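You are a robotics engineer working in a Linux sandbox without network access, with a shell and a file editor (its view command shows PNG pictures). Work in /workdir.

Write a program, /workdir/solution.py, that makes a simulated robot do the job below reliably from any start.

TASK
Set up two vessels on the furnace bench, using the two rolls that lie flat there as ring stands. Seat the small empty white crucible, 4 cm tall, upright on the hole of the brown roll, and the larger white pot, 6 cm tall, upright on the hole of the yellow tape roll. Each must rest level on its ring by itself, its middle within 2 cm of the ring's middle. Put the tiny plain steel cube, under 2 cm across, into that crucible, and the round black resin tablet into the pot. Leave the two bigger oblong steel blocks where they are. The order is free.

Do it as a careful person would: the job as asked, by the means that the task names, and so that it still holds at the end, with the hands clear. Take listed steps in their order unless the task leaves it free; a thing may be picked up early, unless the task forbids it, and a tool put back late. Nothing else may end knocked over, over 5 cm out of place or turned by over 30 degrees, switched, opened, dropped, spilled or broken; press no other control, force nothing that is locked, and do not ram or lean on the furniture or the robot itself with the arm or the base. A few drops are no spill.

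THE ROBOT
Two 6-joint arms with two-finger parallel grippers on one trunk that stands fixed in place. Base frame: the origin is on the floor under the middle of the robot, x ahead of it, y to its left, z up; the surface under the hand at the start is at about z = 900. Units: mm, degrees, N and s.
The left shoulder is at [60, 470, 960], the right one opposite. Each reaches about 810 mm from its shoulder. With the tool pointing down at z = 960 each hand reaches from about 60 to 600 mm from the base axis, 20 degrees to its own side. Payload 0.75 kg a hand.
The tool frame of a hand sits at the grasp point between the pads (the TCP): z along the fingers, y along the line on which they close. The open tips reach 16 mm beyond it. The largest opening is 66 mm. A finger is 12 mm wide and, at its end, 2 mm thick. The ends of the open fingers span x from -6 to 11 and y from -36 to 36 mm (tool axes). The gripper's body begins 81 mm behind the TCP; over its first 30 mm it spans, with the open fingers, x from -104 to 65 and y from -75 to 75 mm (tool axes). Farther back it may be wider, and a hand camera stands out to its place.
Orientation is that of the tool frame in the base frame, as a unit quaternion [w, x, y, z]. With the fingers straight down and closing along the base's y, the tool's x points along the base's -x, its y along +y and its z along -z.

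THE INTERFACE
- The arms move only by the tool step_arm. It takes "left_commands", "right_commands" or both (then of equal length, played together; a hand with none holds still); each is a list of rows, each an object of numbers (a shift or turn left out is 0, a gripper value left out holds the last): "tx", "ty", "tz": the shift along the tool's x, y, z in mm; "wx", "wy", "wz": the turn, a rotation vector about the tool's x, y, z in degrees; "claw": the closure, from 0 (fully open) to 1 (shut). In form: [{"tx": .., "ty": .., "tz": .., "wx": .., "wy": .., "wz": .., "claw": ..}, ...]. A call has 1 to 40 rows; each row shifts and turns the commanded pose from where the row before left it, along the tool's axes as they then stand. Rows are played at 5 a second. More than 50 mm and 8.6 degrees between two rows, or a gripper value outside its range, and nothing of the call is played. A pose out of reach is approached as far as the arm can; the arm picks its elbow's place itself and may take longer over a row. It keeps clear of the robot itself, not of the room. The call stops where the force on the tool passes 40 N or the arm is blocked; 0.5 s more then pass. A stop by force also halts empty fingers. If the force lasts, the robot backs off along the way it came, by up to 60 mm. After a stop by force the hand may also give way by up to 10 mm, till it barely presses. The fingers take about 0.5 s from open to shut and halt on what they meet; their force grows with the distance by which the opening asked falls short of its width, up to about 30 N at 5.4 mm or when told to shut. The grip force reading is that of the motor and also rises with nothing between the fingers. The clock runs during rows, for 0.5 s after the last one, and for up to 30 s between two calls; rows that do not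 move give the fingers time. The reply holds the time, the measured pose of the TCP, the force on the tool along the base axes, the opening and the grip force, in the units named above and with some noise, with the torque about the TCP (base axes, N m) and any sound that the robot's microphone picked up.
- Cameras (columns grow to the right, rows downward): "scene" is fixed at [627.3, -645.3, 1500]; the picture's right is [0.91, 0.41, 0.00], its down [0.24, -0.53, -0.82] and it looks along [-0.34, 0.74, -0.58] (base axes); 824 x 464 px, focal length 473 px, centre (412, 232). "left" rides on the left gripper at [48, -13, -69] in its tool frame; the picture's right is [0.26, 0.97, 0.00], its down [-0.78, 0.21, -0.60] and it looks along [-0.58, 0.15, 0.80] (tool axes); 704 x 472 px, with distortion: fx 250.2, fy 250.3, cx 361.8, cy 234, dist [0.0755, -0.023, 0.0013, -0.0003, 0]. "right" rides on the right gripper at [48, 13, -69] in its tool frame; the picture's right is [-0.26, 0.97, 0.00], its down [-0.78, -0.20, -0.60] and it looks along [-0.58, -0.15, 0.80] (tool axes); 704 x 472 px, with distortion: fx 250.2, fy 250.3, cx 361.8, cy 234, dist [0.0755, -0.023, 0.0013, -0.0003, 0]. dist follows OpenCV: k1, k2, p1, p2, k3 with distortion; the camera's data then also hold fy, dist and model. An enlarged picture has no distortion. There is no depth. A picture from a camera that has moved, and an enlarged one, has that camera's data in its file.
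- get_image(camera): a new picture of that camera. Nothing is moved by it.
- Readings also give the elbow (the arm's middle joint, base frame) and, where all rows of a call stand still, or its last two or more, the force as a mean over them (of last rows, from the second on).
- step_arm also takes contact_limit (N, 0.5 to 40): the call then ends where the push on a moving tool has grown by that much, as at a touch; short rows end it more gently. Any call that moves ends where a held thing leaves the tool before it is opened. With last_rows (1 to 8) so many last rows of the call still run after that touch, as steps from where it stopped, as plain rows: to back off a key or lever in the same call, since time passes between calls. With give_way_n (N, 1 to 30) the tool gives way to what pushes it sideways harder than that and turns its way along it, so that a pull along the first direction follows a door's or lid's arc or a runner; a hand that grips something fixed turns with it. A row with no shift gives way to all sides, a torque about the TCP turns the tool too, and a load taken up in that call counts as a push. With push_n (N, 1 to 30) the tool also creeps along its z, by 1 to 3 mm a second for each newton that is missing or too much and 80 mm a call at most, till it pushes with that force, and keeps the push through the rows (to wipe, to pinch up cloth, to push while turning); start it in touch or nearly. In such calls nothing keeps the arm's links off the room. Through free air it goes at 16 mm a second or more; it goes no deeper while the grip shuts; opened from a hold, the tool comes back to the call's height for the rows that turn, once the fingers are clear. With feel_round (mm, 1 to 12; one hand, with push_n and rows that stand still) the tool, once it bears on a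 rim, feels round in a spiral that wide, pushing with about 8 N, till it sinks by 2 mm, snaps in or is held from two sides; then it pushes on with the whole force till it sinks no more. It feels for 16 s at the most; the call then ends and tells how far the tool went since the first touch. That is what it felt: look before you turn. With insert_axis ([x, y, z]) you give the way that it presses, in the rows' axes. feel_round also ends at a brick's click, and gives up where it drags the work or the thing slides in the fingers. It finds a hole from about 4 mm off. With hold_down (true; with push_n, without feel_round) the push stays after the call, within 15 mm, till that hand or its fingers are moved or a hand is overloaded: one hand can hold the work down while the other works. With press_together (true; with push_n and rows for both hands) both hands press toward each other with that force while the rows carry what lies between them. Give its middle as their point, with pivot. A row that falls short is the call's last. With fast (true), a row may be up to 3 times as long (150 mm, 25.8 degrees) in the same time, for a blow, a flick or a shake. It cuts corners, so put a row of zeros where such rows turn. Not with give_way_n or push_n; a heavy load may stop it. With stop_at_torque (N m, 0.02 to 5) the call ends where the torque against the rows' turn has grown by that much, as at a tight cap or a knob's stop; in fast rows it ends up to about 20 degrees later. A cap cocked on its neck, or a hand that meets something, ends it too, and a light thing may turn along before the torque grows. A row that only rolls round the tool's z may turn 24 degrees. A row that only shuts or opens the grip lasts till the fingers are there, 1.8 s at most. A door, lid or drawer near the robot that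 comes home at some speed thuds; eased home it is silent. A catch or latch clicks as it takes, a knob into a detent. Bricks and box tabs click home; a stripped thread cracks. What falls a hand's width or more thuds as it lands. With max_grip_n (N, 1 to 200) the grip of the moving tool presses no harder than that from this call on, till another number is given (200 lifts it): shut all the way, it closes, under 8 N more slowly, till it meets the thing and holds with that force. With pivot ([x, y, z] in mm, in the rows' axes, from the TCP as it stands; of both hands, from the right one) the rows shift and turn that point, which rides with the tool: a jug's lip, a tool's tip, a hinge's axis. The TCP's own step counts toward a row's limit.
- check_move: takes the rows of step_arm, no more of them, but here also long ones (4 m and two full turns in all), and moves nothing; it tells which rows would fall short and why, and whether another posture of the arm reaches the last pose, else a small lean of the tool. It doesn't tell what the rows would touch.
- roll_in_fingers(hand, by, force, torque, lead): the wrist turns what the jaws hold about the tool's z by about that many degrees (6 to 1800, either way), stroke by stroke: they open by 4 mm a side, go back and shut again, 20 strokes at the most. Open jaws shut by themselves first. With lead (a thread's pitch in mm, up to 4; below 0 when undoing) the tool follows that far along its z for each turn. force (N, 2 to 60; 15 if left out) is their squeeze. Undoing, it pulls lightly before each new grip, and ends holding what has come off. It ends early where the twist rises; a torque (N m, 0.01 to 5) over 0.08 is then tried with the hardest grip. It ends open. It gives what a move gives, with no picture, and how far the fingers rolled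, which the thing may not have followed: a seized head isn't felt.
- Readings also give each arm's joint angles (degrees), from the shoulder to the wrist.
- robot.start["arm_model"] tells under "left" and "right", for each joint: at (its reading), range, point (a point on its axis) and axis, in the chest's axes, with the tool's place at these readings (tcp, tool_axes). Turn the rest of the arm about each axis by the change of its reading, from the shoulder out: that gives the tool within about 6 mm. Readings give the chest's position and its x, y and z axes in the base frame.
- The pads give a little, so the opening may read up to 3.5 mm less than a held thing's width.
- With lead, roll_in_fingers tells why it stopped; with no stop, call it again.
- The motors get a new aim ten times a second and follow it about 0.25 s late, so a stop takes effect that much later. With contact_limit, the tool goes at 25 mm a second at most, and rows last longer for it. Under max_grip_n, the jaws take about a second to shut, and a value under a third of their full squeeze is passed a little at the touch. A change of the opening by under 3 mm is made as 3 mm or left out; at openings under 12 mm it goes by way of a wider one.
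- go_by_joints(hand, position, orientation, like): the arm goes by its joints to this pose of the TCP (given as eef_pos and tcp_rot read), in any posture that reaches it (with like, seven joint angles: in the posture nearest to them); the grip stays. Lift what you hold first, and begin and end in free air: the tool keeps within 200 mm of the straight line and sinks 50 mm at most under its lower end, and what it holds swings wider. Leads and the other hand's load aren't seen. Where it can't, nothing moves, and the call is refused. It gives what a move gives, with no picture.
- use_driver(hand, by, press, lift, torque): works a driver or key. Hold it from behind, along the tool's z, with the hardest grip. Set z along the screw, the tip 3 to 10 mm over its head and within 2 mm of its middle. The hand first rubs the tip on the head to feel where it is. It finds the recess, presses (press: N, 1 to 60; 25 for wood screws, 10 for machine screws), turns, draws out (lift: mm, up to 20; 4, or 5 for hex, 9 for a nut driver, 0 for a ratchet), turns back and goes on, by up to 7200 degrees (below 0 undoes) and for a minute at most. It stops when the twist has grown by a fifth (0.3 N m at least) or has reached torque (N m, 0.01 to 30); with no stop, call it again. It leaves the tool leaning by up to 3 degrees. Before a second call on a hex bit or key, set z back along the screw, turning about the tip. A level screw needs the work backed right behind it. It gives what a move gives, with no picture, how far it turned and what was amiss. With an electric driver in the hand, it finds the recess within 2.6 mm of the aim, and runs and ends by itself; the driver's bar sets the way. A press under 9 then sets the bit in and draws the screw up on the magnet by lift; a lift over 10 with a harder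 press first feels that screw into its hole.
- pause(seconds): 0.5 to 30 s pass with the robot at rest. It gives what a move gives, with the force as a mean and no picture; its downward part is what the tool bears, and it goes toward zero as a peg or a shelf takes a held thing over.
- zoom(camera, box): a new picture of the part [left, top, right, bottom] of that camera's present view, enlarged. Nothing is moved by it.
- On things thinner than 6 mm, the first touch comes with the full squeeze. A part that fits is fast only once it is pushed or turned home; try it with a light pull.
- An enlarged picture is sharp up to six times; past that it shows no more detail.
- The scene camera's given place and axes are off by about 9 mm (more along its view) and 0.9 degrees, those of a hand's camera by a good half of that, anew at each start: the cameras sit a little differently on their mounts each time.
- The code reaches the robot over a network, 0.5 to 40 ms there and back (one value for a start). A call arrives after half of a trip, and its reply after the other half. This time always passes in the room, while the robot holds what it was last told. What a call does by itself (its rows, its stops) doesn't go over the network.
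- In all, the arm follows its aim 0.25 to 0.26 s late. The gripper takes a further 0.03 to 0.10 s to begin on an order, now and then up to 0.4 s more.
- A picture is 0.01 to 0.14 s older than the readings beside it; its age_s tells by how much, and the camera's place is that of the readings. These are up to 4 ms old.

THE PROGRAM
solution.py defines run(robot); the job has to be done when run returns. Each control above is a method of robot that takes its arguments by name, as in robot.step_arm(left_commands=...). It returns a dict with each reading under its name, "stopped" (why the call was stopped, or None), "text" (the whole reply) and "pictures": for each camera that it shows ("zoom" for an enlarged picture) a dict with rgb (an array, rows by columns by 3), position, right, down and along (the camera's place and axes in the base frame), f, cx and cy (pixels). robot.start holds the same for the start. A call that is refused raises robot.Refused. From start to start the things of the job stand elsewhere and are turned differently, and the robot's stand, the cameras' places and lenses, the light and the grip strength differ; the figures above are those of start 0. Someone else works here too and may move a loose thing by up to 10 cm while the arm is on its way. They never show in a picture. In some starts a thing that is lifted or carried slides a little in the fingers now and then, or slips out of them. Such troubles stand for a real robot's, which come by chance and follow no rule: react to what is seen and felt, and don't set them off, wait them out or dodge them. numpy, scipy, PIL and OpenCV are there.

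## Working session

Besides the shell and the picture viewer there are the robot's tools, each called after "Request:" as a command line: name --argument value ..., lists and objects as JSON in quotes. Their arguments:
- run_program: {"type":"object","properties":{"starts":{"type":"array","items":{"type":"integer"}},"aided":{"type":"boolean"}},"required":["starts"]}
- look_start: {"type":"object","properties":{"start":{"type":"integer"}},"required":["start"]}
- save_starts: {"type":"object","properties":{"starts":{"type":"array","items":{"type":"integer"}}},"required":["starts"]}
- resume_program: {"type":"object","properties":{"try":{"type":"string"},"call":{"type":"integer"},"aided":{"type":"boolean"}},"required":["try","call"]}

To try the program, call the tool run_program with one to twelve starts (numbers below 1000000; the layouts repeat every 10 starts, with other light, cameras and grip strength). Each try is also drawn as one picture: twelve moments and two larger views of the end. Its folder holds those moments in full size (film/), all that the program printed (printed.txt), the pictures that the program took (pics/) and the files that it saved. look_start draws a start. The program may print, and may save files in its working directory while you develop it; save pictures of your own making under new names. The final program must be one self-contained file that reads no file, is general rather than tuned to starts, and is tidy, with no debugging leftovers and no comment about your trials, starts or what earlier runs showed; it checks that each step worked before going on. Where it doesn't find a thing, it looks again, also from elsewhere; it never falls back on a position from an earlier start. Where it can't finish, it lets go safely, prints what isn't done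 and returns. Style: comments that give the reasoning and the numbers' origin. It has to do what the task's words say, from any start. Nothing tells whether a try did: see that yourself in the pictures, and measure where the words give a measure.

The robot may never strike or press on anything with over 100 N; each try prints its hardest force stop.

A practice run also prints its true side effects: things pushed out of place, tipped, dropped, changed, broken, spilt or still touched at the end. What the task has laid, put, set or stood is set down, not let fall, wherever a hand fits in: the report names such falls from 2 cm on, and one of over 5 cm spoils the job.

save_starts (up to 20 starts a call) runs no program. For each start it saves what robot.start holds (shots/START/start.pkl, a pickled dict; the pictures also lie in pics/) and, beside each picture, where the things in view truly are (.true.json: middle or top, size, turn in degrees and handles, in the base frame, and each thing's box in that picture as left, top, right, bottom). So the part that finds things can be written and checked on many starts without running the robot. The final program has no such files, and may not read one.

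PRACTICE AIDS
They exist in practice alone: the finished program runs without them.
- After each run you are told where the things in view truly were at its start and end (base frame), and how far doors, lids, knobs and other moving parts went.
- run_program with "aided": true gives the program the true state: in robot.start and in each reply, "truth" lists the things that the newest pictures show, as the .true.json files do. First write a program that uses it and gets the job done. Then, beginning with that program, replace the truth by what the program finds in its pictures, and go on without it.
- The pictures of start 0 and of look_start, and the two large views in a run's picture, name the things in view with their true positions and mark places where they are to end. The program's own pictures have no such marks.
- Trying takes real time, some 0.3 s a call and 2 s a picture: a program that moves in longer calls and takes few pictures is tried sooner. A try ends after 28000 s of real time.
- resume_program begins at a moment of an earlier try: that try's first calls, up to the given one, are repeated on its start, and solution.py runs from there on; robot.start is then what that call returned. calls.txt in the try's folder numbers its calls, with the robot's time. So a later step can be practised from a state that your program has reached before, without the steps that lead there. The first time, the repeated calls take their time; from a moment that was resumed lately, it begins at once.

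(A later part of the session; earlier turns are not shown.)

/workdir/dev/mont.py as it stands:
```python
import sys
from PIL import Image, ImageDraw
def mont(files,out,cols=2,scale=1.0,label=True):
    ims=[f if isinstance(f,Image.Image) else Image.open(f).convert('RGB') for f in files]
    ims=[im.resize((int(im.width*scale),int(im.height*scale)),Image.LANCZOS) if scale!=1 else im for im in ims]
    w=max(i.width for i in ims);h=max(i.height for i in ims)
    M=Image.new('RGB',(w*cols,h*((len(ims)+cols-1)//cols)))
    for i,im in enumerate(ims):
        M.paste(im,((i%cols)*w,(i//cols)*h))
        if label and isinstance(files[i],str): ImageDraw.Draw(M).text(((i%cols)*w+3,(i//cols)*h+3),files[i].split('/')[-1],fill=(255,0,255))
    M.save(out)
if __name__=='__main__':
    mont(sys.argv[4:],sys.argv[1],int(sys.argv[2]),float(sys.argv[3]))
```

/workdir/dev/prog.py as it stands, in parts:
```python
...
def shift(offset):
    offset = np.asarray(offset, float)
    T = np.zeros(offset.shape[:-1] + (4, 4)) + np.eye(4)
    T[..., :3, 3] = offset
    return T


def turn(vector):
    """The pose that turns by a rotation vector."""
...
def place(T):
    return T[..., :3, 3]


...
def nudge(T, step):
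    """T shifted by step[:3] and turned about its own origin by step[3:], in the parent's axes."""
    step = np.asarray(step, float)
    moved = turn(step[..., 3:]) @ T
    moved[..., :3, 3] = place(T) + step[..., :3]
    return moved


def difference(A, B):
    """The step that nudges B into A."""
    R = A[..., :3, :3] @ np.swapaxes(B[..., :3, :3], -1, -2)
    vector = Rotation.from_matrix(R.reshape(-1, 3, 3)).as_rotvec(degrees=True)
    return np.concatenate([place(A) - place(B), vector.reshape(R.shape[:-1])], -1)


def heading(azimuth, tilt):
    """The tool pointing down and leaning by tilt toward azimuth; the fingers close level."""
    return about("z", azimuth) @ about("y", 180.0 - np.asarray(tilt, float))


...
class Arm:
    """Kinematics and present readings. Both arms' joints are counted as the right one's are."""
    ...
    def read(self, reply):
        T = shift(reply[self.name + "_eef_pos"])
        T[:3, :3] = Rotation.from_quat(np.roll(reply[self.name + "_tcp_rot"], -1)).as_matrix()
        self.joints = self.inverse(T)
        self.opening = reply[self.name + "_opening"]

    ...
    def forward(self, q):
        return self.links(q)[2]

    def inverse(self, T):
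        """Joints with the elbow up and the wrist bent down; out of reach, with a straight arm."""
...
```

Request:
run_program --starts '[7,6]' --aided true

```text
start 7: the program ran to its end; ended at 140 s after 118 calls; force stops 0; side effects: none; picture: runs/005_start7/film.png
truly, at the start (base frame, mm): crucible middle [351.0, -197.0, 920.0], turned 15.0 degrees; emery cloth roll middle [510.0, -48.0, 920.0], turned 49.0 degrees; dosing pot middle [350.0, 333.0, 930.0], turned 90.0 degrees; tape roll middle [334.0, 211.0, 925.0], turned -89.0 degrees; steel section middle [427.0, -300.0, 907.0], turned 125.0 degrees; resin tablet middle [317.0, -90.0, 911.0], turned 167.0 degrees; steel test block middle [390.0, 51.0, 908.0], turned -80.0 degrees; steel test block middle [390.0, -99.0, 908.0], turned -100.0 degrees; quench furnace heat switch middle [555.0, -272.0, 966.0], turned to 0.0 degrees (shut 0.0, open 90.0); quench furnace drop gate middle [688.0, -70.0, 1083.0], slid to 0.0 (shut 0.0, open 122.0)
truly, at the end (base frame, mm): crucible middle [510.0, -49.0, 945.0], turned -34.0 degrees; emery cloth roll middle [510.0, -49.0, 920.0], turned 49.0 degrees; dosing pot middle [350.0, 333.0, 930.0], turned 90.0 degrees; tape roll middle [334.0, 211.0, 925.0], turned -89.0 degrees; steel section middle [510.0, -49.0, 937.0], turned 101.0 degrees; resin tablet middle [317.0, -90.0, 911.0], turned 167.0 degrees; steel test block middle [390.0, -99.0, 908.0], turned -100.0 degrees; steel test block middle [390.0, 51.0, 908.0], turned -80.0 degrees; quench pot middle [685.0, -70.0, 968.0], turned 90.0 degrees; quench furnace drop gate middle [688.0, -70.0, 1083.0], slid to 0.0 (shut 0.0, open 122.0); quench furnace heat switch middle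 [555.0, -272.0, 966.0], turned to 0.0 degrees (shut 0.0, open 90.0); glued stud pair middle [370.0, 550.0, 938.0], turned 90.0 degrees; curing oven door middle [489.0, 533.0, 1207.0], turned to 0.0 degrees (shut 0.0, open 110.0); glued stud pair middle [380.0, 650.0, 938.0], turned 90.0 degrees; quench furnace lid middle [731.0, -70.0, 1166.0], turned to -0.0 degrees (shut 0.0, open 100.0); curing oven heat dial middle [485.0, 601.0, 962.0], turned to 0.0 degrees (shut 0.0, open 180.0)
truly, parts that move: quench furnace heat switch turns from 0 (shut) to 90 (open) degrees: 0 at the start, 0 to 0 on the way, 0 at the end; quench furnace drop gate slides from 0 (shut) to 122 (open) mm: 0 at the start, 0 to 0 on the way, 0 at the end; curing oven door turns from 0 (shut) to 110 (open) degrees: 0 at the start, 0 to 0 on the way, 0 at the end; curing oven heat dial turns from 0 (shut) to 180 (open) degrees: 0 at the start, 0 to 0 on the way, 0 at the end; curing oven power switch turns from 0 (shut) to 90 (open) degrees: 0 at the start, 0 to 0 on the way, 0 at the end; quench furnace lid turns from 0 (shut) to 100 (open) degrees: -0 at the start, -0 to -0 on the way, -0 at the end
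right hand: the cube to the crucible
right hand: the crucible to the brown roll
Traceback (most recent call last):
  File "solution.py", line 1546, in run
    try: _run(spy)
         ~~~~^^^^^
  File "solution.py", line 1491, in run
    Job(robot).work()
    ~~~~~~~~~~~~~~~^^
  File "solution.py", line 1485, in work
    self.carry_out(next_transfer(self.world, content, vessel, roll, seated))
    ~~~~~~~~~~~~~~^^^^^^^^^^^^^^^^^^^^^^^^^^^^^^^^^^^^^^^^^^^^^^^^^^^^^^^^^^
  File "solution.py", line 1464, in carry_out
    print(f"{transfer.arm.name} hand: the {transfer.thing.name} to",
             ^^^^^^^^^^^^^^^^^
AttributeError: 'NoneType' object has no attribute 'name'

calls 119 real 270 cpu 62

start 6: the program ran to its end; ended at 148 s after 135 calls; force stops 0; side effects: none; picture: runs/005_start6/film.png
truly, at the start (base frame, mm): crucible middle [480.0, -248.0, 920.0], turned -14.0 degrees; emery cloth roll middle [538.0, 5.0, 920.0], turned -11.0 degrees; dosing pot middle [414.0, 236.0, 930.0], turned -133.0 degrees; tape roll middle [391.0, 100.0, 925.0], turned 90.0 degrees; steel section middle [546.0, -106.0, 907.0], turned 132.0 degrees; resin tablet middle [471.0, -96.0, 911.0], turned -98.0 degrees; steel test block middle [401.0, 0.0, 908.0], turned -80.0 degrees; glued stud pair middle [420.0, 350.0, 938.0], turned 90.0 degrees; curing oven door middle [539.0, 333.0, 1207.0], turned to 0.0 degrees (shut 0.0, open 110.0); steel test block middle [401.0, -150.0, 908.0], turned -100.0 degrees; glued stud pair middle [430.0, 450.0, 938.0], turned 90.0 degrees; quench furnace heat switch middle [605.0, -472.0, 966.0], turned to 0.0 degrees (shut 0.0, open 90.0)
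truly, at the end (base frame, mm): crucible middle [537.0, 2.0, 945.0], turned -25.0 degrees; emery cloth roll middle [537.0, 2.0, 920.0], turned -10.0 degrees; dosing pot middle [414.0, 236.0, 930.0], turned -133.0 degrees; tape roll middle [391.0, 100.0, 925.0], turned 90.0 degrees; resin tablet middle [471.0, -96.0, 911.0], turned -98.0 degrees; steel test block middle [401.0, 0.0, 908.0], turned -80.0 degrees; steel test block middle [401.0, -150.0, 908.0], turned -100.0 degrees; glued stud pair middle [430.0, 450.0, 938.0], turned 90.0 degrees; glued stud pair middle [420.0, 350.0, 938.0], turned 90.0 degrees; quench pot middle [735.0, -270.0, 968.0], turned 90.0 degrees; quench furnace drop gate middle [738.0, -270.0, 1083.0], slid to 0.0 (shut 0.0, open 122.0); curing oven power switch middle [535.0, 519.0, 962.0], turned to -0.0 degrees (shut 0.0, open 90.0); curing oven door middle [539.0, 333.0, 1207.0], turned to 0.0 degrees (shut 0.0, open 110.0); quench furnace lid middle [781.0, -270.0, 1166.0], turned to -0.0 degrees (shut 0.0, open 100.0)
truly, parts that move: curing oven door turns from 0 (shut) to 110 (open) degrees: 0 at the start, 0 to 0 on the way, 0 at the end; quench furnace heat switch turns from 0 (shut) to 90 (open) degrees: 0 at the start, 0 to 0 on the way, 0 at the end; curing oven power switch turns from 0 (shut) to 90 (open) degrees: -0 at the start, -0 to -0 on the way, -0 at the end; quench furnace drop gate slides from 0 (shut) to 122 (open) mm: 0 at the start, 0 to 0 on the way, 0 at the end; quench furnace lid turns from 0 (shut) to 100 (open) degrees: -0 at the start, -0 to -0 on the way, -0 at the end; curing oven heat dial turns from 0 (shut) to 180 (open) degrees: 0 at the start, 0 to 0 on the way, 0 at the end
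right hand: the cube to the crucible
right hand: the crucible to the brown roll
Traceback (most recent call last):
  File "solution.py", line 1546, in run
    try: _run(spy)
         ~~~~^^^^^
  File "solution.py", line 1491, in run
    Job(robot).work()
    ~~~~~~~~~~~~~~~^^
  File "solution.py", line 1485, in work
    self.carry_out(next_transfer(self.world, content, vessel, roll, seated))
    ~~~~~~~~~~~~~~^^^^^^^^^^^^^^^^^^^^^^^^^^^^^^^^^^^^^^^^^^^^^^^^^^^^^^^^^^
  File "solution.py", line 1464, in carry_out
    print(f"{transfer.arm.name} hand: the {transfer.thing.name} to",
             ^^^^^^^^^^^^^^^^^
AttributeError: 'NoneType' object has no attribute 'name'

calls 136 real 254 cpu 40
```

```bash
cd /workdir; wc -l src/*; cut -c1-230 runs/005_start7/trace.txt | head -150 | sed 's/  */ /g' | awk 'NR<=75'
```

```text
  228 src/1_geometry.py
  215 src/2_models.py
  440 src/3_sight.py
  235 src/4_motion.py
  373 src/5_job.py
 1491 total
0 LOOK scene 601 | new ['yellow roll', 'brown roll', 'crucible', 'tablet', 'block', 'second block', 'stud'] | dtool 
1 LOOK scene 1602 brown 0.96/300; crucib 0.75/153; tablet 0.91/75; block 0.88/93 | new ['cube'] | dtool 
2 LOOK scene 1794 yellow 1.00/39; brown 0.96/336; crucib 0.78/171; tablet 0.89/84; block 0.89/105; second 0.89/96 | new [] | dtool 
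3 LOOK scene 2065 yellow 0.99/274; second 0.94/47; stud 0.96/27 | new ['pot'] | dtool 
3 LOOK left 250 stud 0.41/54; yellow 0.96/143; brown 0.62/13; pot 0.86/117; crucib 0.65/114; tablet 0.72/75; block 0.66/61; second 0.72/39 | new [] | dtool [-1.1 -3.8 -1.5 1. -4.8 0.8]
3 LOOK right 250 yellow 0.98/110; brown 0.77/126; crucib 0.64/91; tablet 0.89/36; block 0.59/44 | new [] | dtool [-6.7 8.7 2.6 3.2 0.2 4. ]
3 ## right hand: the cube to the crucible
4 MOVE left 13 to [ 220. 469.9 1120. ] az 0 tilt 0 miss [-3.8 1. 0.3 -1.2 -0.1 0. ] lead [-1.67 -0.29 -0.06 0.98 0.17 -1.2 ] q [ 4. -36. 109. -6. 108. 2.] F 11 
5 CLAW right 40.0 -> 40.0 0.1
6 MOVE right 11 to [ 431.2 -295.1 969. ] az 35 tilt 0 miss [-1.1 -0.4 0.9 0.6 0.1 0.1] lead [ 0.08 0.96 -0.03 -0.91 -0.16 0.28] q [25. 12. 92. -1. 78. -7.] F 9 
7 LOOK right 250 crucib 0.53/144; cube 0.69/59 | new [] | dtool [-0.9 -4.4 -0.6 0.1 -0.1 0.4]
7 true cube [427.0, -300.0, 907.0] tilt 0 z [900.0, 914.0] est [ 431.8 -296.4 907. ] lean 0.0
8 MOVE right 5 to [ 434.3 -294.7 949. ] az 35 tilt 0 miss [-0.9 -1.3 -4.1 -0.5 0.6 0. ] lead [ 0.24 0.61 0.15 -0.64 -0.44 0.48] q [25. 15. 93. -2. 75. -6.] F 5 
9 MOVE right 1 to [ 434.3 -294.7 949. ] az 35 tilt 0 miss [ 0.5 2.7 -0.4 0.6 0.1 -0.3] lead [ 0.24 -1.37 -0.55 -0.35 -0.34 0.34] q [25. 15. 93. -1. 75. -6.] F 8 
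10 MOVE right 1 to [ 434.3 -294.7 949. ] az 35 tilt 0 miss [-2. 1.2 -0.3 0.4 0.5 0.5] lead [ 0.09 -1.36 0.31 -0.93 0.15 0.39] q [25. 14. 93. -1. 76. -7.] F 17 
11 MOVE right 1 to [ 434.3 -294.7 949. ] az 35 tilt 0 miss [ 0.4 0.1 0.5 0.1 -0. 0.2] lead [ 0.16 -1.24 -0.68 -0.84 -0.46 0.59] q [25. 14. 93. -2. 75. -6.] F 7 
12 LOOK right 250 crucib 0.67/48; cube 0.70/87 | new [] | dtool [ 1.3 -1.6 0.8 0.2 0.4 0.2]
12 true cube [427.0, -300.0, 907.0] tilt 0 z [900.0, 914.0] est [ 432. -296. 907.] lean 0.0
13 MOVE right 1 to [ 434.4 -294.3 949. ] az 35 tilt 0 miss [ 0.9 -1.2 -0.8 0.1 -0. -0.1] lead [ 0.43 -1.22 0.33 -0.84 -0.21 0.69] q [25. 14. 93. -2. 75. -6.] F 17 
14 MOVE right 1 to [ 434.4 -294.3 949. ] az 35 tilt 0 miss [-0.5 0.2 -0.4 -0.1 0.1 -0.1] lead [ 0.36 -1.22 -0.87 -0.75 0.38 0.51] q [26. 14. 93. -2. 75. -5.] F 10 
15 LOOK right 250 crucib 0.77/48; cube 0.68/87 | new [] | dtool [0. 0.1 0.3 0.1 0.2 0.1]
15 true cube [427.0, -300.0, 907.0] tilt 0 z [900.0, 914.0] est [ 432. -296. 907.1] lean 0.0
16 MOVE right 5 to [ 434.5 -294.3 924.1] az 35 tilt 0 miss [ 0.2 -1.3 0.1 -0.1 0. -0.4] lead [ 0.01 0.6 0.39 -0.79 -0.51 0.43] q [26. 16. 96. -3. 71. -5.] F 8 
17 MOVE right 1 to [ 434.5 -294.3 924.1] az 35 tilt 0 miss [ 0.4 1.4 -0.2 0.7 0.1 0.2] lead [ 0.39 0.55 -0.45 -0.57 -0.29 0.38] q [26. 16. 96. -2. 70. -6.] F 16 
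18 MOVE right 1 to [ 434.5 -294.3 924.1] az 35 tilt 0 miss [-1.9 0.5 -1.1 0. 0.4 0.2] lead [ 0.33 -0.44 0.17 -0.8 0.28 0.61] q [26. 16. 96. -2. 71. -6.] F 11 
19 MOVE right 1 to [ 434.5 -294.3 924.1] az 35 tilt 0 miss [ 2. -1.3 0. 0.1 -0.4 -0.4] lead [ 0.06 -0.87 -0.88 -0.75 0.06 0.43] q [25. 16. 96. -2. 70. -5.] F 8 
20 LOOK right 250 cube 0.59/107 | new [] | dtool [-0.1 -0. -0.5 0. 0. 0. ]
20 true cube [427.0, -300.0, 907.0] tilt 0 z [900.0, 914.0] est [ 432.1 -296. 907.1] lean 0.0
21 MOVE right 1 to [ 434.5 -294.2 924.1] az 35 tilt 0 miss [ 1.1 -2. -0. -0.1 -0.1 -0.3] lead [ 0.46 0.58 -0.97 -0.7 0.5 0.45] q [25. 16. 96. -3. 71. -5.] F 11 
22 MOVE right 1 to [ 434.5 -294.2 924.1] az 35 tilt 0 miss [-1. 2.9 -0. 0.8 0.2 0.4] lead [ 0.44 0.61 -1.01 -0.57 0.66 0.39] q [26. 16. 96. -2. 70. -6.] F 9 
23 MOVE right 1 to [ 434.5 -294.2 924.1] az 35 tilt 0 miss [ 0.8 -1.2 1.4 0.2 0.3 -0.1] lead [ 0.13 0.56 -0.66 -0.86 0.18 0.75] q [25. 16. 96. -2. 71. -6.] F 8 
24 MOVE right 1 to [ 434.5 -294.2 924.1] az 35 tilt 0 miss [-0.4 -1.7 -2. -0. 0.1 -0.7] lead [ 0.41 -0.39 0. -0.83 -0.11 0.26] q [25. 16. 96. -2. 70. -5.] F 13 
25 LOOK right 250 cube 0.65/107 | new [] | dtool [ 0.6 0.1 0.2 0. -0.1 0. ]
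25 true cube [427.0, -300.0, 907.0] tilt 0 z [900.0, 914.0] est [ 432. -295.9 907.1] lean 0.0
26 MOVE right 1 to [ 434.5 -294.2 924.1] az 35 tilt 0 miss [-0.1 -0.8 -0.7 -0.1 0.2 0.7] lead [ 0.51 -0.28 -0.77 -0.85 0.25 0.5 ] q [26. 16. 96. -2. 71. -6.] F 12 
27 MOVE right 1 to [ 434.5 -294.2 924.1] az 35 tilt 0 miss [ 0.4 1.6 -0.4 0.1 -0.3 0. ] lead [ 0.33 -1.18 -0.25 -0.76 -0.02 0.33] q [26. 16. 96. -2. 70. -5.] F 9 
28 MOVE right 1 to [ 434.5 -294.2 924.1] az 35 tilt 0 miss [ 0.3 1.7 -0.1 0.6 -0.1 0.2] lead [-0.14 -1.17 -0.84 -0.34 0.75 0.2 ] q [26. 16. 96. -2. 70. -6.] F 7 
29 MOVE right 1 to [ 434.5 -294.2 924.1] az 35 tilt 0 miss [-1.3 0.4 0.7 0.1 0.5 -0.2] lead [ 0.23 -1.02 -0.65 -0.68 0.16 0.27] q [26. 16. 96. -2. 71. -5.] F 10 
30 LOOK right 250 cube 0.70/104 | new [] | dtool [ 0. 0. -0.2 0. -0. 0. ]
30 true cube [427.0, -300.0, 907.0] tilt 0 z [900.0, 914.0] est [ 432. -295.9 907.1] lean 0.1
31 CLAW right 0.0 -> 17.2 12.4
32 MOVE right 6 to [ 433.6 -293.3 950.4] az 35 tilt 1 miss [ 0.1 -0.3 -1.3 -0.2 0.3 0.1] lead [ 0.3 -1.45 -0.61 -0.79 0.16 0.53] q [26. 15. 93. -2. 76. -6.] F 9 
33 LOOK right 250 crucib 0.75/52; cube 0.65/92 | new ['second stud'] | dtool [-0.1 -0.5 0.5 0. 0.2 0. ]
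33 true cube [426.0, -298.0, 931.0] tilt 0 z [924.0, 938.0] est [ 429.2 -295.8 936.8] lean 2.3
33 held [ 1.6 0.6 -3.7 -0.2 1.5 0.9]
34 MOVE right 11 to [ 354.9 -191.7 980.6] az 45 tilt 10 miss [ 0.2 1.5 1.1 0.5 -0.3 -0.6] lead [ 0.37 0.79 -0.89 -0.7 -0. 0.34] q [ 43. 5. 100. -2. 67. 3.] F 13 
35 LOOK right 250 brown 0.74/140; crucib 0.55/212; tablet 0.73/120; second 0.16/172?; cube 0.70/90 | new [] | dtool [ 0. 0.8 -0.3 -0. 0.3 -0.1]
35 true crucible [351.0, -197.0, 920.0] tilt 0 z [900.0, 940.0] est [ 353.7 -193.2 920.5] lean 0.1
35 true cube [352.0, -193.0, 963.0] tilt 11 z [955.0, 972.0] est [ 352.6 -190.4 968.6] lean 9.3
35 held [ 2.1 0.7 -4.8 -0.2 1.2 0.8]
36 MOVE right 3 to [ 355.1 -191.8 970.7] az 45 tilt 10 miss [ 0.8 -2.4 -2.2 -0.3 -0. 0.3] lead [ 0.07 0.83 0.03 -0.59 -0.16 0.25] q [ 43. 5. 102. -2. 65. 1.] F 8 
37 MOVE right 1 to [ 355.1 -191.8 970.7] az 45 tilt 10 miss [-1.2 -0.5 -1. 0.1 0.6 -0.3] lead [ 0.34 0.43 -0.86 -0.18 0.13 0.31] q [ 43. 5. 102. -2. 65. 2.] F 13 
38 MOVE right 1 to [ 355.1 -191.8 970.7] az 45 tilt 10 miss [ 0.3 1. 2.1 0.5 0.1 -0.1] lead [ 0.47 -0.96 -0.58 -0.77 -0.53 0.46] q [ 43. 5. 102. -2. 65. 2.] F 6 
39 MOVE right 1 to [ 355.1 -191.8 970.7] az 45 tilt 10 miss [ 0.2 -0.1 0. 0.1 -0.4 0.2] lead [ 0.43 0.74 0.1 -0.62 -0.06 0.57] q [ 43. 5. 102. -2. 65. 2.] F 8 
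40 LOOK right 250 brown 0.71/146; crucib 0.64/204; tablet 0.71/108; cube 0.57/88 | new [] | dtool [ 0.3 0. 0.4 -0.1 0.1 0.1]
40 true crucible [351.0, -197.0, 920.0] tilt 0 z [900.0, 940.0] est [ 353.8 -193.3 920.5] lean 0.1
40 true cube [352.0, -195.0, 952.0] tilt 11 z [944.0, 961.0] est [ 352.7 -193.3 958.5] lean 9.0
40 held [ 2.3 0.7 -5.2 0.3 1.3 0.1]
41 MOVE right 5 to [ 355.2 -191.9 951. ] az 45 tilt 10 miss [-1.2 0.4 -1. 0.6 0.3 -0.4] lead [-0.08 0.89 0.03 -0.37 -0.01 0.43] q [ 43. 6. 105. -1. 61. 2.] F 7 
42 MOVE right 1 to [ 355.2 -191.9 951. ] az 45 tilt 10 miss [ 0.2 0. -0.3 -0.1 0.3 0.3] lead [ 0.3 0.7 -0.56 -0.57 0.09 0.15] q [ 43. 7. 104. -2. 62. 2.] F 16 
43 LOOK right 250 brown 0.72/157; crucib 0.50/220; tablet 0.56/82; cube 0.74/53 | new [] | dtool [-0.3 0.1 -0. -0.1 0.1 -0. ]
43 true crucible [351.0, -197.0, 920.0] tilt 0 z [900.0, 940.0] est [ 353.8 -193.2 920.5] lean 0.1
43 true cube [351.0, -195.0, 932.0] tilt 10 z [924.0, 940.0] est [ 351.7 -193.6 939.2] lean 9.8
43 held [ 2.4 0.8 -6.1 0.6 -0. 0.1]
44 MOVE right 3 to [ 355.2 -191.9 944.9] az 45 tilt 10 miss [ 0.2 -0.2 -0.4 -0.1 -0. 0.2] lead [ 0.32 0.72 0.39 -0.55 -0.39 0.56] q [ 43. 7. 105. -2. 60. 2.] F 8 
45 LOOK right 250 brown 0.72/158; crucib 0.49/213; tablet 0.53/72 | new [] | dtool [-0.2 0. 0. -0. -0. -0.1]
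45 true crucible [351.0, -197.0, 920.0] tilt 0 z [900.0, 941.0] est [ 353.9 -193.2 920.5] lean 0.1
45 true cube [352.0, -195.0, 926.0] tilt 11 z [918.0, 934.0] est [ 352.1 -193.5 932.9] lean 10.1
45 held [ 2.4 0.8 -6.1 0.6 -0. 0.1]
46 CLAW right 18.0 -> 18.5 0.0
47 MOVE right 10 to [ 349.9 -196.7 988.2] az 45 tilt 10 miss [ 0.2 -0.9 0.4 -0.1 0. 0.3] lead [ 0.01 -1.13 -0.72 -0.31 0.17 0.3 ] q [ 43. 3. 101. -2. 68. 1.] F 10 
48 LOOK right 250 brown 0.70/142; crucib 0.09/217?; tablet 0.73/109 | new [] | dtool [ 0.3 -0.4 0.5 0. 0.1 -0.1]
48 true cube [345.0, -202.0, 959.0] tilt 15 z [949.0, 968.0]
49 LOOK scene 2213 brown 0.98/261; block 0.90/129 | new ['second stud'] | dtool 
49 true cube [345.0, -202.0, 959.0] tilt 15 z [949.0, 968.0]
```

```bash
cd /workdir/runs/005_start7; ls o*.jpg | tr '\n' ' '; python ../../dev/mont.py /workdir/v/m.png 2 0.85 o020_right.jpg o033_right.jpg o043_right.jpg o048_right.jpg; sed 's/  */ /g' trace.txt | awk 'NR>75' | grep -v MOVE | cut -c1-150 | head -70
```

```text
o000_scene.jpg o001_scene.jpg o002_scene.jpg o003_left.jpg o003_right.jpg o003_scene.jpg o007_right.jpg o012_right.jpg o015_right.jpg o020_right.jpg o025_right.jpg o030_right.jpg o033_right.jpg o035_right.jpg o040_right.jpg o043_right.jpg o045_right.jpg o048_right.jpg o049_scene.jpg o051_right.jpg o053_right.jpg o056_right.jpg o061_right.jpg o066_right.jpg o071_right.jpg o076_right.jpg o081_right.jpg o086_right.jpg o089_right.jpg o091_right.jpg o096_right.jpg o101_right.jpg o106_right.jpg o111_right.jpg o113_right.jpg o115_right.jpg o118_right.jpg 51 LOOK right 250 brown 0.68/123; tablet 0.81/75; block 0.65/23; second 0.05/39 | new [] | dtool [ 0.4 -1. 0.6 0.1 0.1 -0.1]
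51 true cube [319.0, -242.0, 912.0] tilt 7 z [904.0, 920.0]
53 LOOK right 250 yellow 0.95/38; brown 0.56/80; tablet 0.73/66; block 0.78/54; second 0.76/49; second 0.21/123? | new ['crucible'] | dtool [ 0.1 0.8 
53 true cube [319.0, -242.0, 912.0] tilt 7 z [904.0, 920.0]
53 ## right hand: the crucible to the brown roll
54 CLAW right 66.0 -> 65.7 0.1
56 LOOK right 250 brown 0.65/119; crucib 0.67/202; tablet 0.63/30; block 0.83/54; second 0.68/41 | new [] | dtool [-0.4 0.2 -1.6 -0.2 -0.2 0.3]
56 true crucible [319.0, -242.0, 920.0] tilt 0 z [900.0, 940.0] est [ 322.6 -239.1 920.2] lean 0.0
56 true cube [319.0, -242.0, 912.0] tilt 7 z [904.0, 920.0]
61 LOOK right 250 brown 0.62/124; crucib 0.62/226; tablet 0.76/17; block 0.77/44; second 0.67/43 | new [] | dtool [ 0.1 -0.2 -0.3 0. 0.1 -0. ]
61 true crucible [319.0, -242.0, 920.0] tilt 0 z [900.0, 940.0] est [ 322.7 -239.1 920.3] lean 0.0
61 true cube [319.0, -242.0, 912.0] tilt 7 z [904.0, 920.0]
66 LOOK right 250 brown 0.53/124; crucib 0.68/225; tablet 0.72/18; block 0.79/47; second 0.63/43 | new [] | dtool [ 0.5 0.1 -0.2 0. 0. 0. ]
66 true crucible [319.0, -242.0, 920.0] tilt 0 z [900.0, 940.0] est [ 322.8 -239.2 920.3] lean 0.1
66 true cube [319.0, -242.0, 912.0] tilt 7 z [904.0, 920.0]
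71 LOOK right 250 brown 0.55/124; crucib 0.69/226; tablet 0.72/18; block 0.80/50; second 0.60/43 | new [] | dtool [ 0.1 0.1 -0.1 0. 0. 0. ]
71 true crucible [319.0, -242.0, 920.0] tilt 0 z [900.0, 940.0] est [ 322.8 -239.2 920.4] lean 0.1
71 true cube [319.0, -242.0, 912.0] tilt 7 z [904.0, 920.0]
76 LOOK right 250 brown 0.64/130; crucib 0.68/266; tablet 0.81/16; block 0.57/35; second 0.49/45 | new [] | dtool [ 0.3 0.1 -0.4 -0.1 -0.1 -0. ]
76 true crucible [319.0, -242.0, 920.0] tilt 0 z [900.0, 940.0] est [ 323. -239.2 920.4] lean 0.1
76 true cube [319.0, -242.0, 912.0] tilt 7 z [904.0, 920.0]
81 LOOK right 250 brown 0.63/130; crucib 0.67/271; tablet 0.92/12; block 0.70/33; second 0.49/43 | new [] | dtool [-0.4 0.4 -0. 0. 0. 0. ]
81 true crucible [319.0, -242.0, 920.0] tilt 0 z [900.0, 940.0] est [ 323. -239.3 920.4] lean 0.1
81 true cube [319.0, -242.0, 912.0] tilt 7 z [904.0, 920.0]
86 LOOK right 250 brown 0.55/113; crucib 0.67/267; tablet 0.71/17; block 0.67/18; second 0.60/45 | new ['second stud'] | dtool [ 0.1 0.1 -0. -0. 0. -0
86 true crucible [319.0, -242.0, 920.0] tilt 0 z [900.0, 940.0] est [ 323.1 -239.3 920.4] lean 0.1
86 true cube [319.0, -242.0, 912.0] tilt 7 z [904.0, 920.0]
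87 CLAW right 0.0 -> 42.6 15.4
89 LOOK right 250 second 0.07/76?; brown 0.52/89; crucib 0.71/245; tablet 1.00/24 | new [] | dtool [-0.6 -0.9 -0.7 -0. -0.1 0. ]
89 true crucible [317.0, -240.0, 948.0] tilt 1 z [928.0, 969.0] est [ 320.1 -238.7 948.5] lean 2.1
89 true cube [317.0, -240.0, 940.0] tilt 8 z [932.0, 948.0]
89 held [-2.9 -0.5 -1.5 0.4 -1.6 0. ]
91 LOOK right 250 brown 0.95/306; crucib 0.57/247 | new [] | dtool [-0.6 2.1 -1.7 0.2 0. -0.1]
91 true crucible [511.0, -44.0, 976.0] tilt 2 z [955.0, 997.0] est [514.1 -40.2 976.4] lean 0.3
91 true cube [511.0, -44.0, 968.0] tilt 5 z [960.0, 975.0]
91 held [-2.8 -0.5 -1.7 0.8 -1.8 0.4]
96 LOOK right 250 brown 0.91/332; crucib 0.54/248 | new [] | dtool [ 0.6 0.3 0.3 0.1 -0.1 -0.1]
96 true crucible [509.0, -46.0, 963.0] tilt 3 z [941.0, 984.0] est [512.5 -42.3 964.1] lean 3.1
96 true cube [509.0, -46.0, 954.0] tilt 5 z [947.0, 962.0]
96 held [-2.5 -0.5 -2.8 1.1 0.4 1.3]
101 LOOK right 250 brown 0.90/325; crucib 0.63/246 | new [] | dtool [-0.2 0.2 -0.2 0. -0. -0.1]
101 true crucible [510.0, -48.0, 964.0] tilt 1 z [944.0, 985.0] est [512.7 -44.2 965.3] lean 0.6
101 true cube [510.0, -48.0, 956.0] tilt 7 z [948.0, 964.0]
101 held [-2.2 -0.4 -3.3 1.6 0.6 1.9]
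106 LOOK right 250 brown 0.91/322; crucib 0.62/239 | new [] | dtool [ 0.1 0.3 -0. 0. -0. -0.1]
106 true crucible [512.0, -47.0, 966.0] tilt 1 z [945.0, 986.0] est [514. -42.7 966.9] lean 0.2
106 true cube [511.0, -47.0, 957.0] tilt 8 z [949.0, 965.0]
106 held [-2.1 -0.4 -3.4 1.8 0.6 2.1]
111 LOOK right 250 brown 0.68/285; crucib 0.47/193 | new [] | dtool [ 0.2 1.1 -0.2 0.1 0.1 0. ]
111 true crucible [510.0, -49.0, 945.0] tilt 0 z [925.0, 965.0] est [512.7 -44.4 946.4] lean 0.3
111 true cube [509.0, -49.0, 937.0] tilt 8 z [929.0, 945.0]
111 held [-2.7 -0.3 -3. 1.5 0.2 2.3]
113 LOOK right 250 brown 0.86/364; crucib 0.48/198 | new [] | dtool [ 0.2 0.3 -0.2 0. 0. -0. ]
113 true crucible [511.0, -49.0, 950.0] tilt 1 z [930.0, 971.0] est [514.2 -44.4 951.4] lean 0.2
113 true cube [510.0, -49.0, 942.0] tilt 8 z [934.0, 950.0]
113 held [-2.9 -0.2 -2.8 1.2 0.1 2. ]
115 LOOK right 250 brown 0.75/318; crucib 0.48/191 | new [] | dtool [ 0.1 0.1 0.1 0. 0. -0. ]
115 true crucible [510.0, -49.0, 945.0] tilt 1 z [925.0, 966.0] est [514. -44.3 946.6] lean 0.7
115 true cube [510.0, -49.0, 937.0] tilt 8 z [929.0, 945.0]
115 held [-3. -0.2 -2.7 1.2 0. 2.3]
116 CLAW right 59.2 -> 59.4 0.0
118 LOOK right 250 brown 0.69/268; crucib 0.85/165 | new [] | dtool [ 1.2 0.3 0.3 0.1 0.1 -0.1]
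118 true crucible [510.0, -49.0, 945.0] tilt 4 z [923.0, 967.0] est [512.3 -44.8 946.3] lean 4.0
118 true cube [510.0, -49.0, 937.0] tilt 11 z [928.0, 945.0]
118 Traceback (most recent call last):
 File "solution.py", line 1546, in run
 try: _run(spy)
 ~~~~^^^^^
 File "solution.py", line 1491, in run
 Job(robot).work()
```

View /workdir/v/m.png

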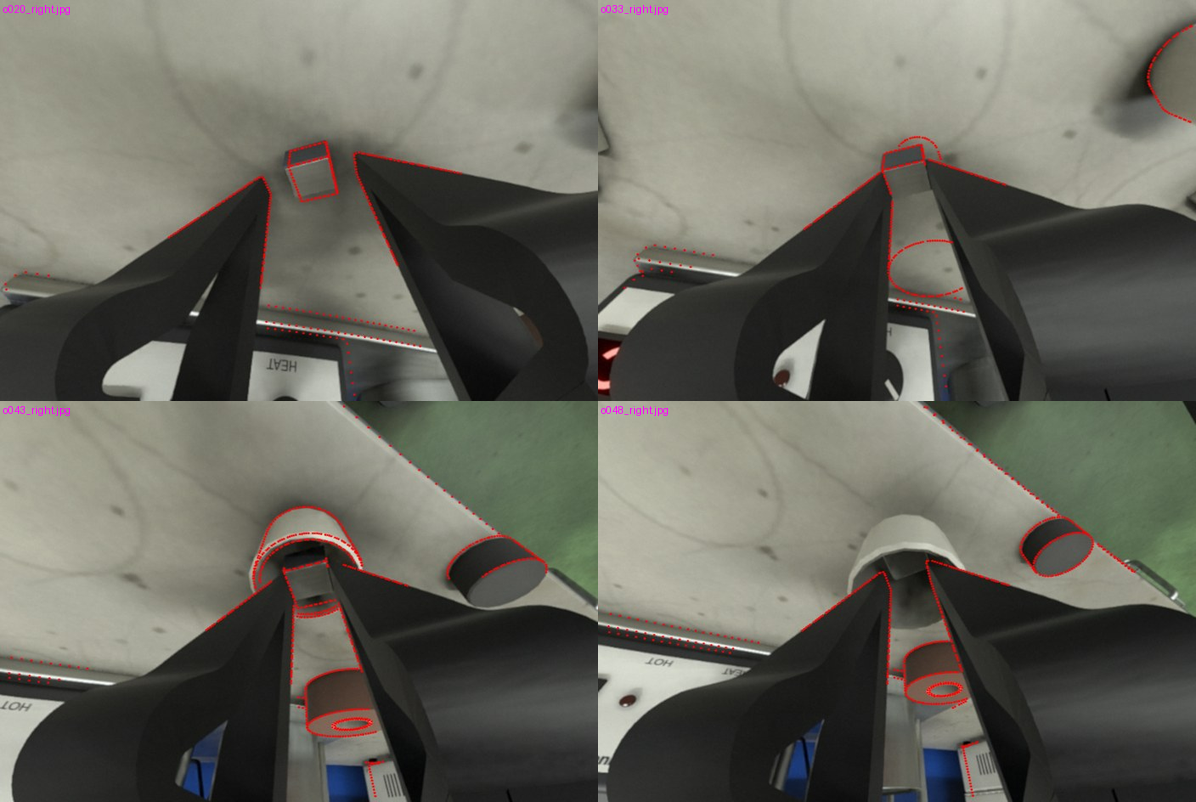

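```bash
cd /workdir/dev; grep -E "true cruc|CLAW" ../runs/005_start6/trace.txt | sed 's/  */ /g' | tail -12; cat > m1.py <<'E'
from util import *
import prog as P
from scipy.optimize import least_squares
def data(run,h):
    log=pickle.load(open(f'/workdir/runs/{run}/log.pkl','rb')); st=log[0][2]; arm=P.Arm(h,st); T0=arm.forward(arm.joints); D=np.eye(4); out=[]; q0=arm.joints
    for i,(n,kw,r) in enumerate(log):
        if n=='step_arm' and h+'_commands' in kw:
            Ds=[D]
            for row in kw[h+'_commands']:
                D=D@P.shift([row.get(k,0) for k in('tx','ty','tz')])@P.turn([row.get(k,0) for k in('wx','wy','wz')]); Ds.append(D)
            q0=arm.joints; arm.read(r); out.append((i,np.array(Ds),q0,arm.joints,'claw' in kw[h+'_commands'][0]))
    return arm,T0,out,st
if __name__=='__main__':
  for run in sys.argv[1:]:
    for h in('right','left'):
        arm,T0,out,st=data(run,h); out=[o for o in out if not o[4]]
        if len(out)<8: continue
        def leads(E): return np.array([arm.inverse(P.nudge(T0,E)@o[1][-1])-o[3] for o in out])
        S=[]
        for o in out:
            qc=arm.inverse(T0@o[1]); d=np.diff(qc,axis=0)
            mv=o[3]-o[2]; last=np.array([d[np.flatnonzero(abs(d[:,j])>.02)[-1],j] if (abs(d[:,j])>.02).any() else 0 for j in range(6)])
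            S.append(np.sign(mv)*(abs(mv)>.12)*(np.sign(last)==np.sign(mv)))
        S=np.array(S)
        f=lambda x:np.r_[((leads(x[:6])-S*x[6:12]-np.r_[0,x[12:15],0,0][[0,1,2,4,3,5]])*(S!=0)).ravel(),x[:3]*.01,x[3:6]*.02]
        s=least_squares(f,np.zeros(15),loss='soft_l1',f_scale=.1); x=s.x
        print(run,h,'E',x[:6],'to nominal',P.difference(P.heading(0,0),T0)[3:],'T0',P.place(T0),'band',x[6:12],'bias',x[12:])
        R=s.fun[:-6].reshape(-1,6); print('  rms',np.sqrt((R**2).sum(0)/(S!=0).sum(0)))
E
python m1.py 005_start7 005_start6 003_start3 003_start4 004_start4
```

```text
96 CLAW right 0.0 -> 42.2 16.1
98 true crucible [483.0, -251.0, 941.0] tilt 1 z [921.0, 962.0] est [ 484.9 -253.4 942.4] lean 0.9
100 true crucible [538.0, 7.0, 966.0] tilt 2 z [944.0, 987.0] est [542.5 7.5 965.8] lean 1.2
105 true crucible [539.0, 5.0, 954.0] tilt 2 z [933.0, 975.0] est [543.8 5.8 954. ] lean 0.8
110 true crucible [538.0, 8.0, 960.0] tilt 2 z [939.0, 982.0] est [542.1 8.8 960.4] lean 0.4
115 true crucible [535.0, 6.0, 955.0] tilt 3 z [933.0, 976.0] est [540.3 6.7 955.2] lean 2.4
120 true crucible [538.0, 4.0, 946.0] tilt 4 z [924.0, 967.0] est [543.1 5.9 945.4] lean 1.9
125 true crucible [538.0, 3.0, 945.0] tilt 4 z [923.0, 967.0] est [542.9 5.8 945. ] lean 1.6
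130 true crucible [538.0, 3.0, 948.0] tilt 2 z [927.0, 969.0] est [543.6 6.3 948. ] lean 0.4
132 true crucible [537.0, 3.0, 945.0] tilt 2 z [924.0, 966.0] est [542.6 5.7 945.3] lean 0.8
133 CLAW right 59.2 -> 59.7 0.2
135 true crucible [537.0, 2.0, 945.0] tilt 2 z [923.0, 966.0] est [541.8 6.1 944.9] lean 2.0
005_start7 right E [-0.79 -1.87  7.06  0.91 -0.42 -0.05] to nominal [ 0.46 -0.34 -0.11] T0 [ 265.6 -117.7 1146.4] band [0.16 0.94 0.43 0.15 0.21 0.1 ] bias [-0.73 -0.5   0.08]
  rms [0.14 0.49 0.21 0.24 0.21 0.28]
005_start6 right E [ 0.41  1.09  2.94 -0.66 -0.38  0.06] to nominal [-1.26 -1.26  0.11] T0 [ 251.5 -659.2 1140.7] band [0.12 1.02 0.41 0.16 0.23 0.14] bias [-0.94 -0.36 -0.09]
  rms [0.09 0.22 0.22 0.22 0.22 0.24]
003_start3 right E [-1.15 -1.38  8.59  0.76 -0.32  0.07] to nominal [ 0.46 -0.34  0.  ] T0 [ 261.4 -125.  1146.8] band [0.2  1.03 0.65 0.23 0.21 0.34] bias [-0.76 -1.04  0.64]
  rms [0.12 0.34 0.41 0.07 0.32 0.19]
003_start4 right E [-0.68 -0.27  4.5   0.31 -0.06  0.03] to nominal [ 0.46 -0.34  0.  ] T0 [ 285.  -210.8 1147.4] band [0.2  0.74 0.53 0.19 0.37 0.29] bias [-0.54 -0.76  0.52]
  rms [0.13 0.24 0.3  0.11 0.2  0.2 ]
004_start4 right E [-3.04 -1.25 -0.22  0.66 -0.72  0.04] to nominal [ 0.46 -0.34  0.  ] T0 [ 285.  -210.8 1147.4] band [0.19 0.76 0.52 0.24 0.37 0.37] bias [-0.71  0.64 -1.24]
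  rms [0.35 0.37 0.21 0.09 0.14 0.14]
```

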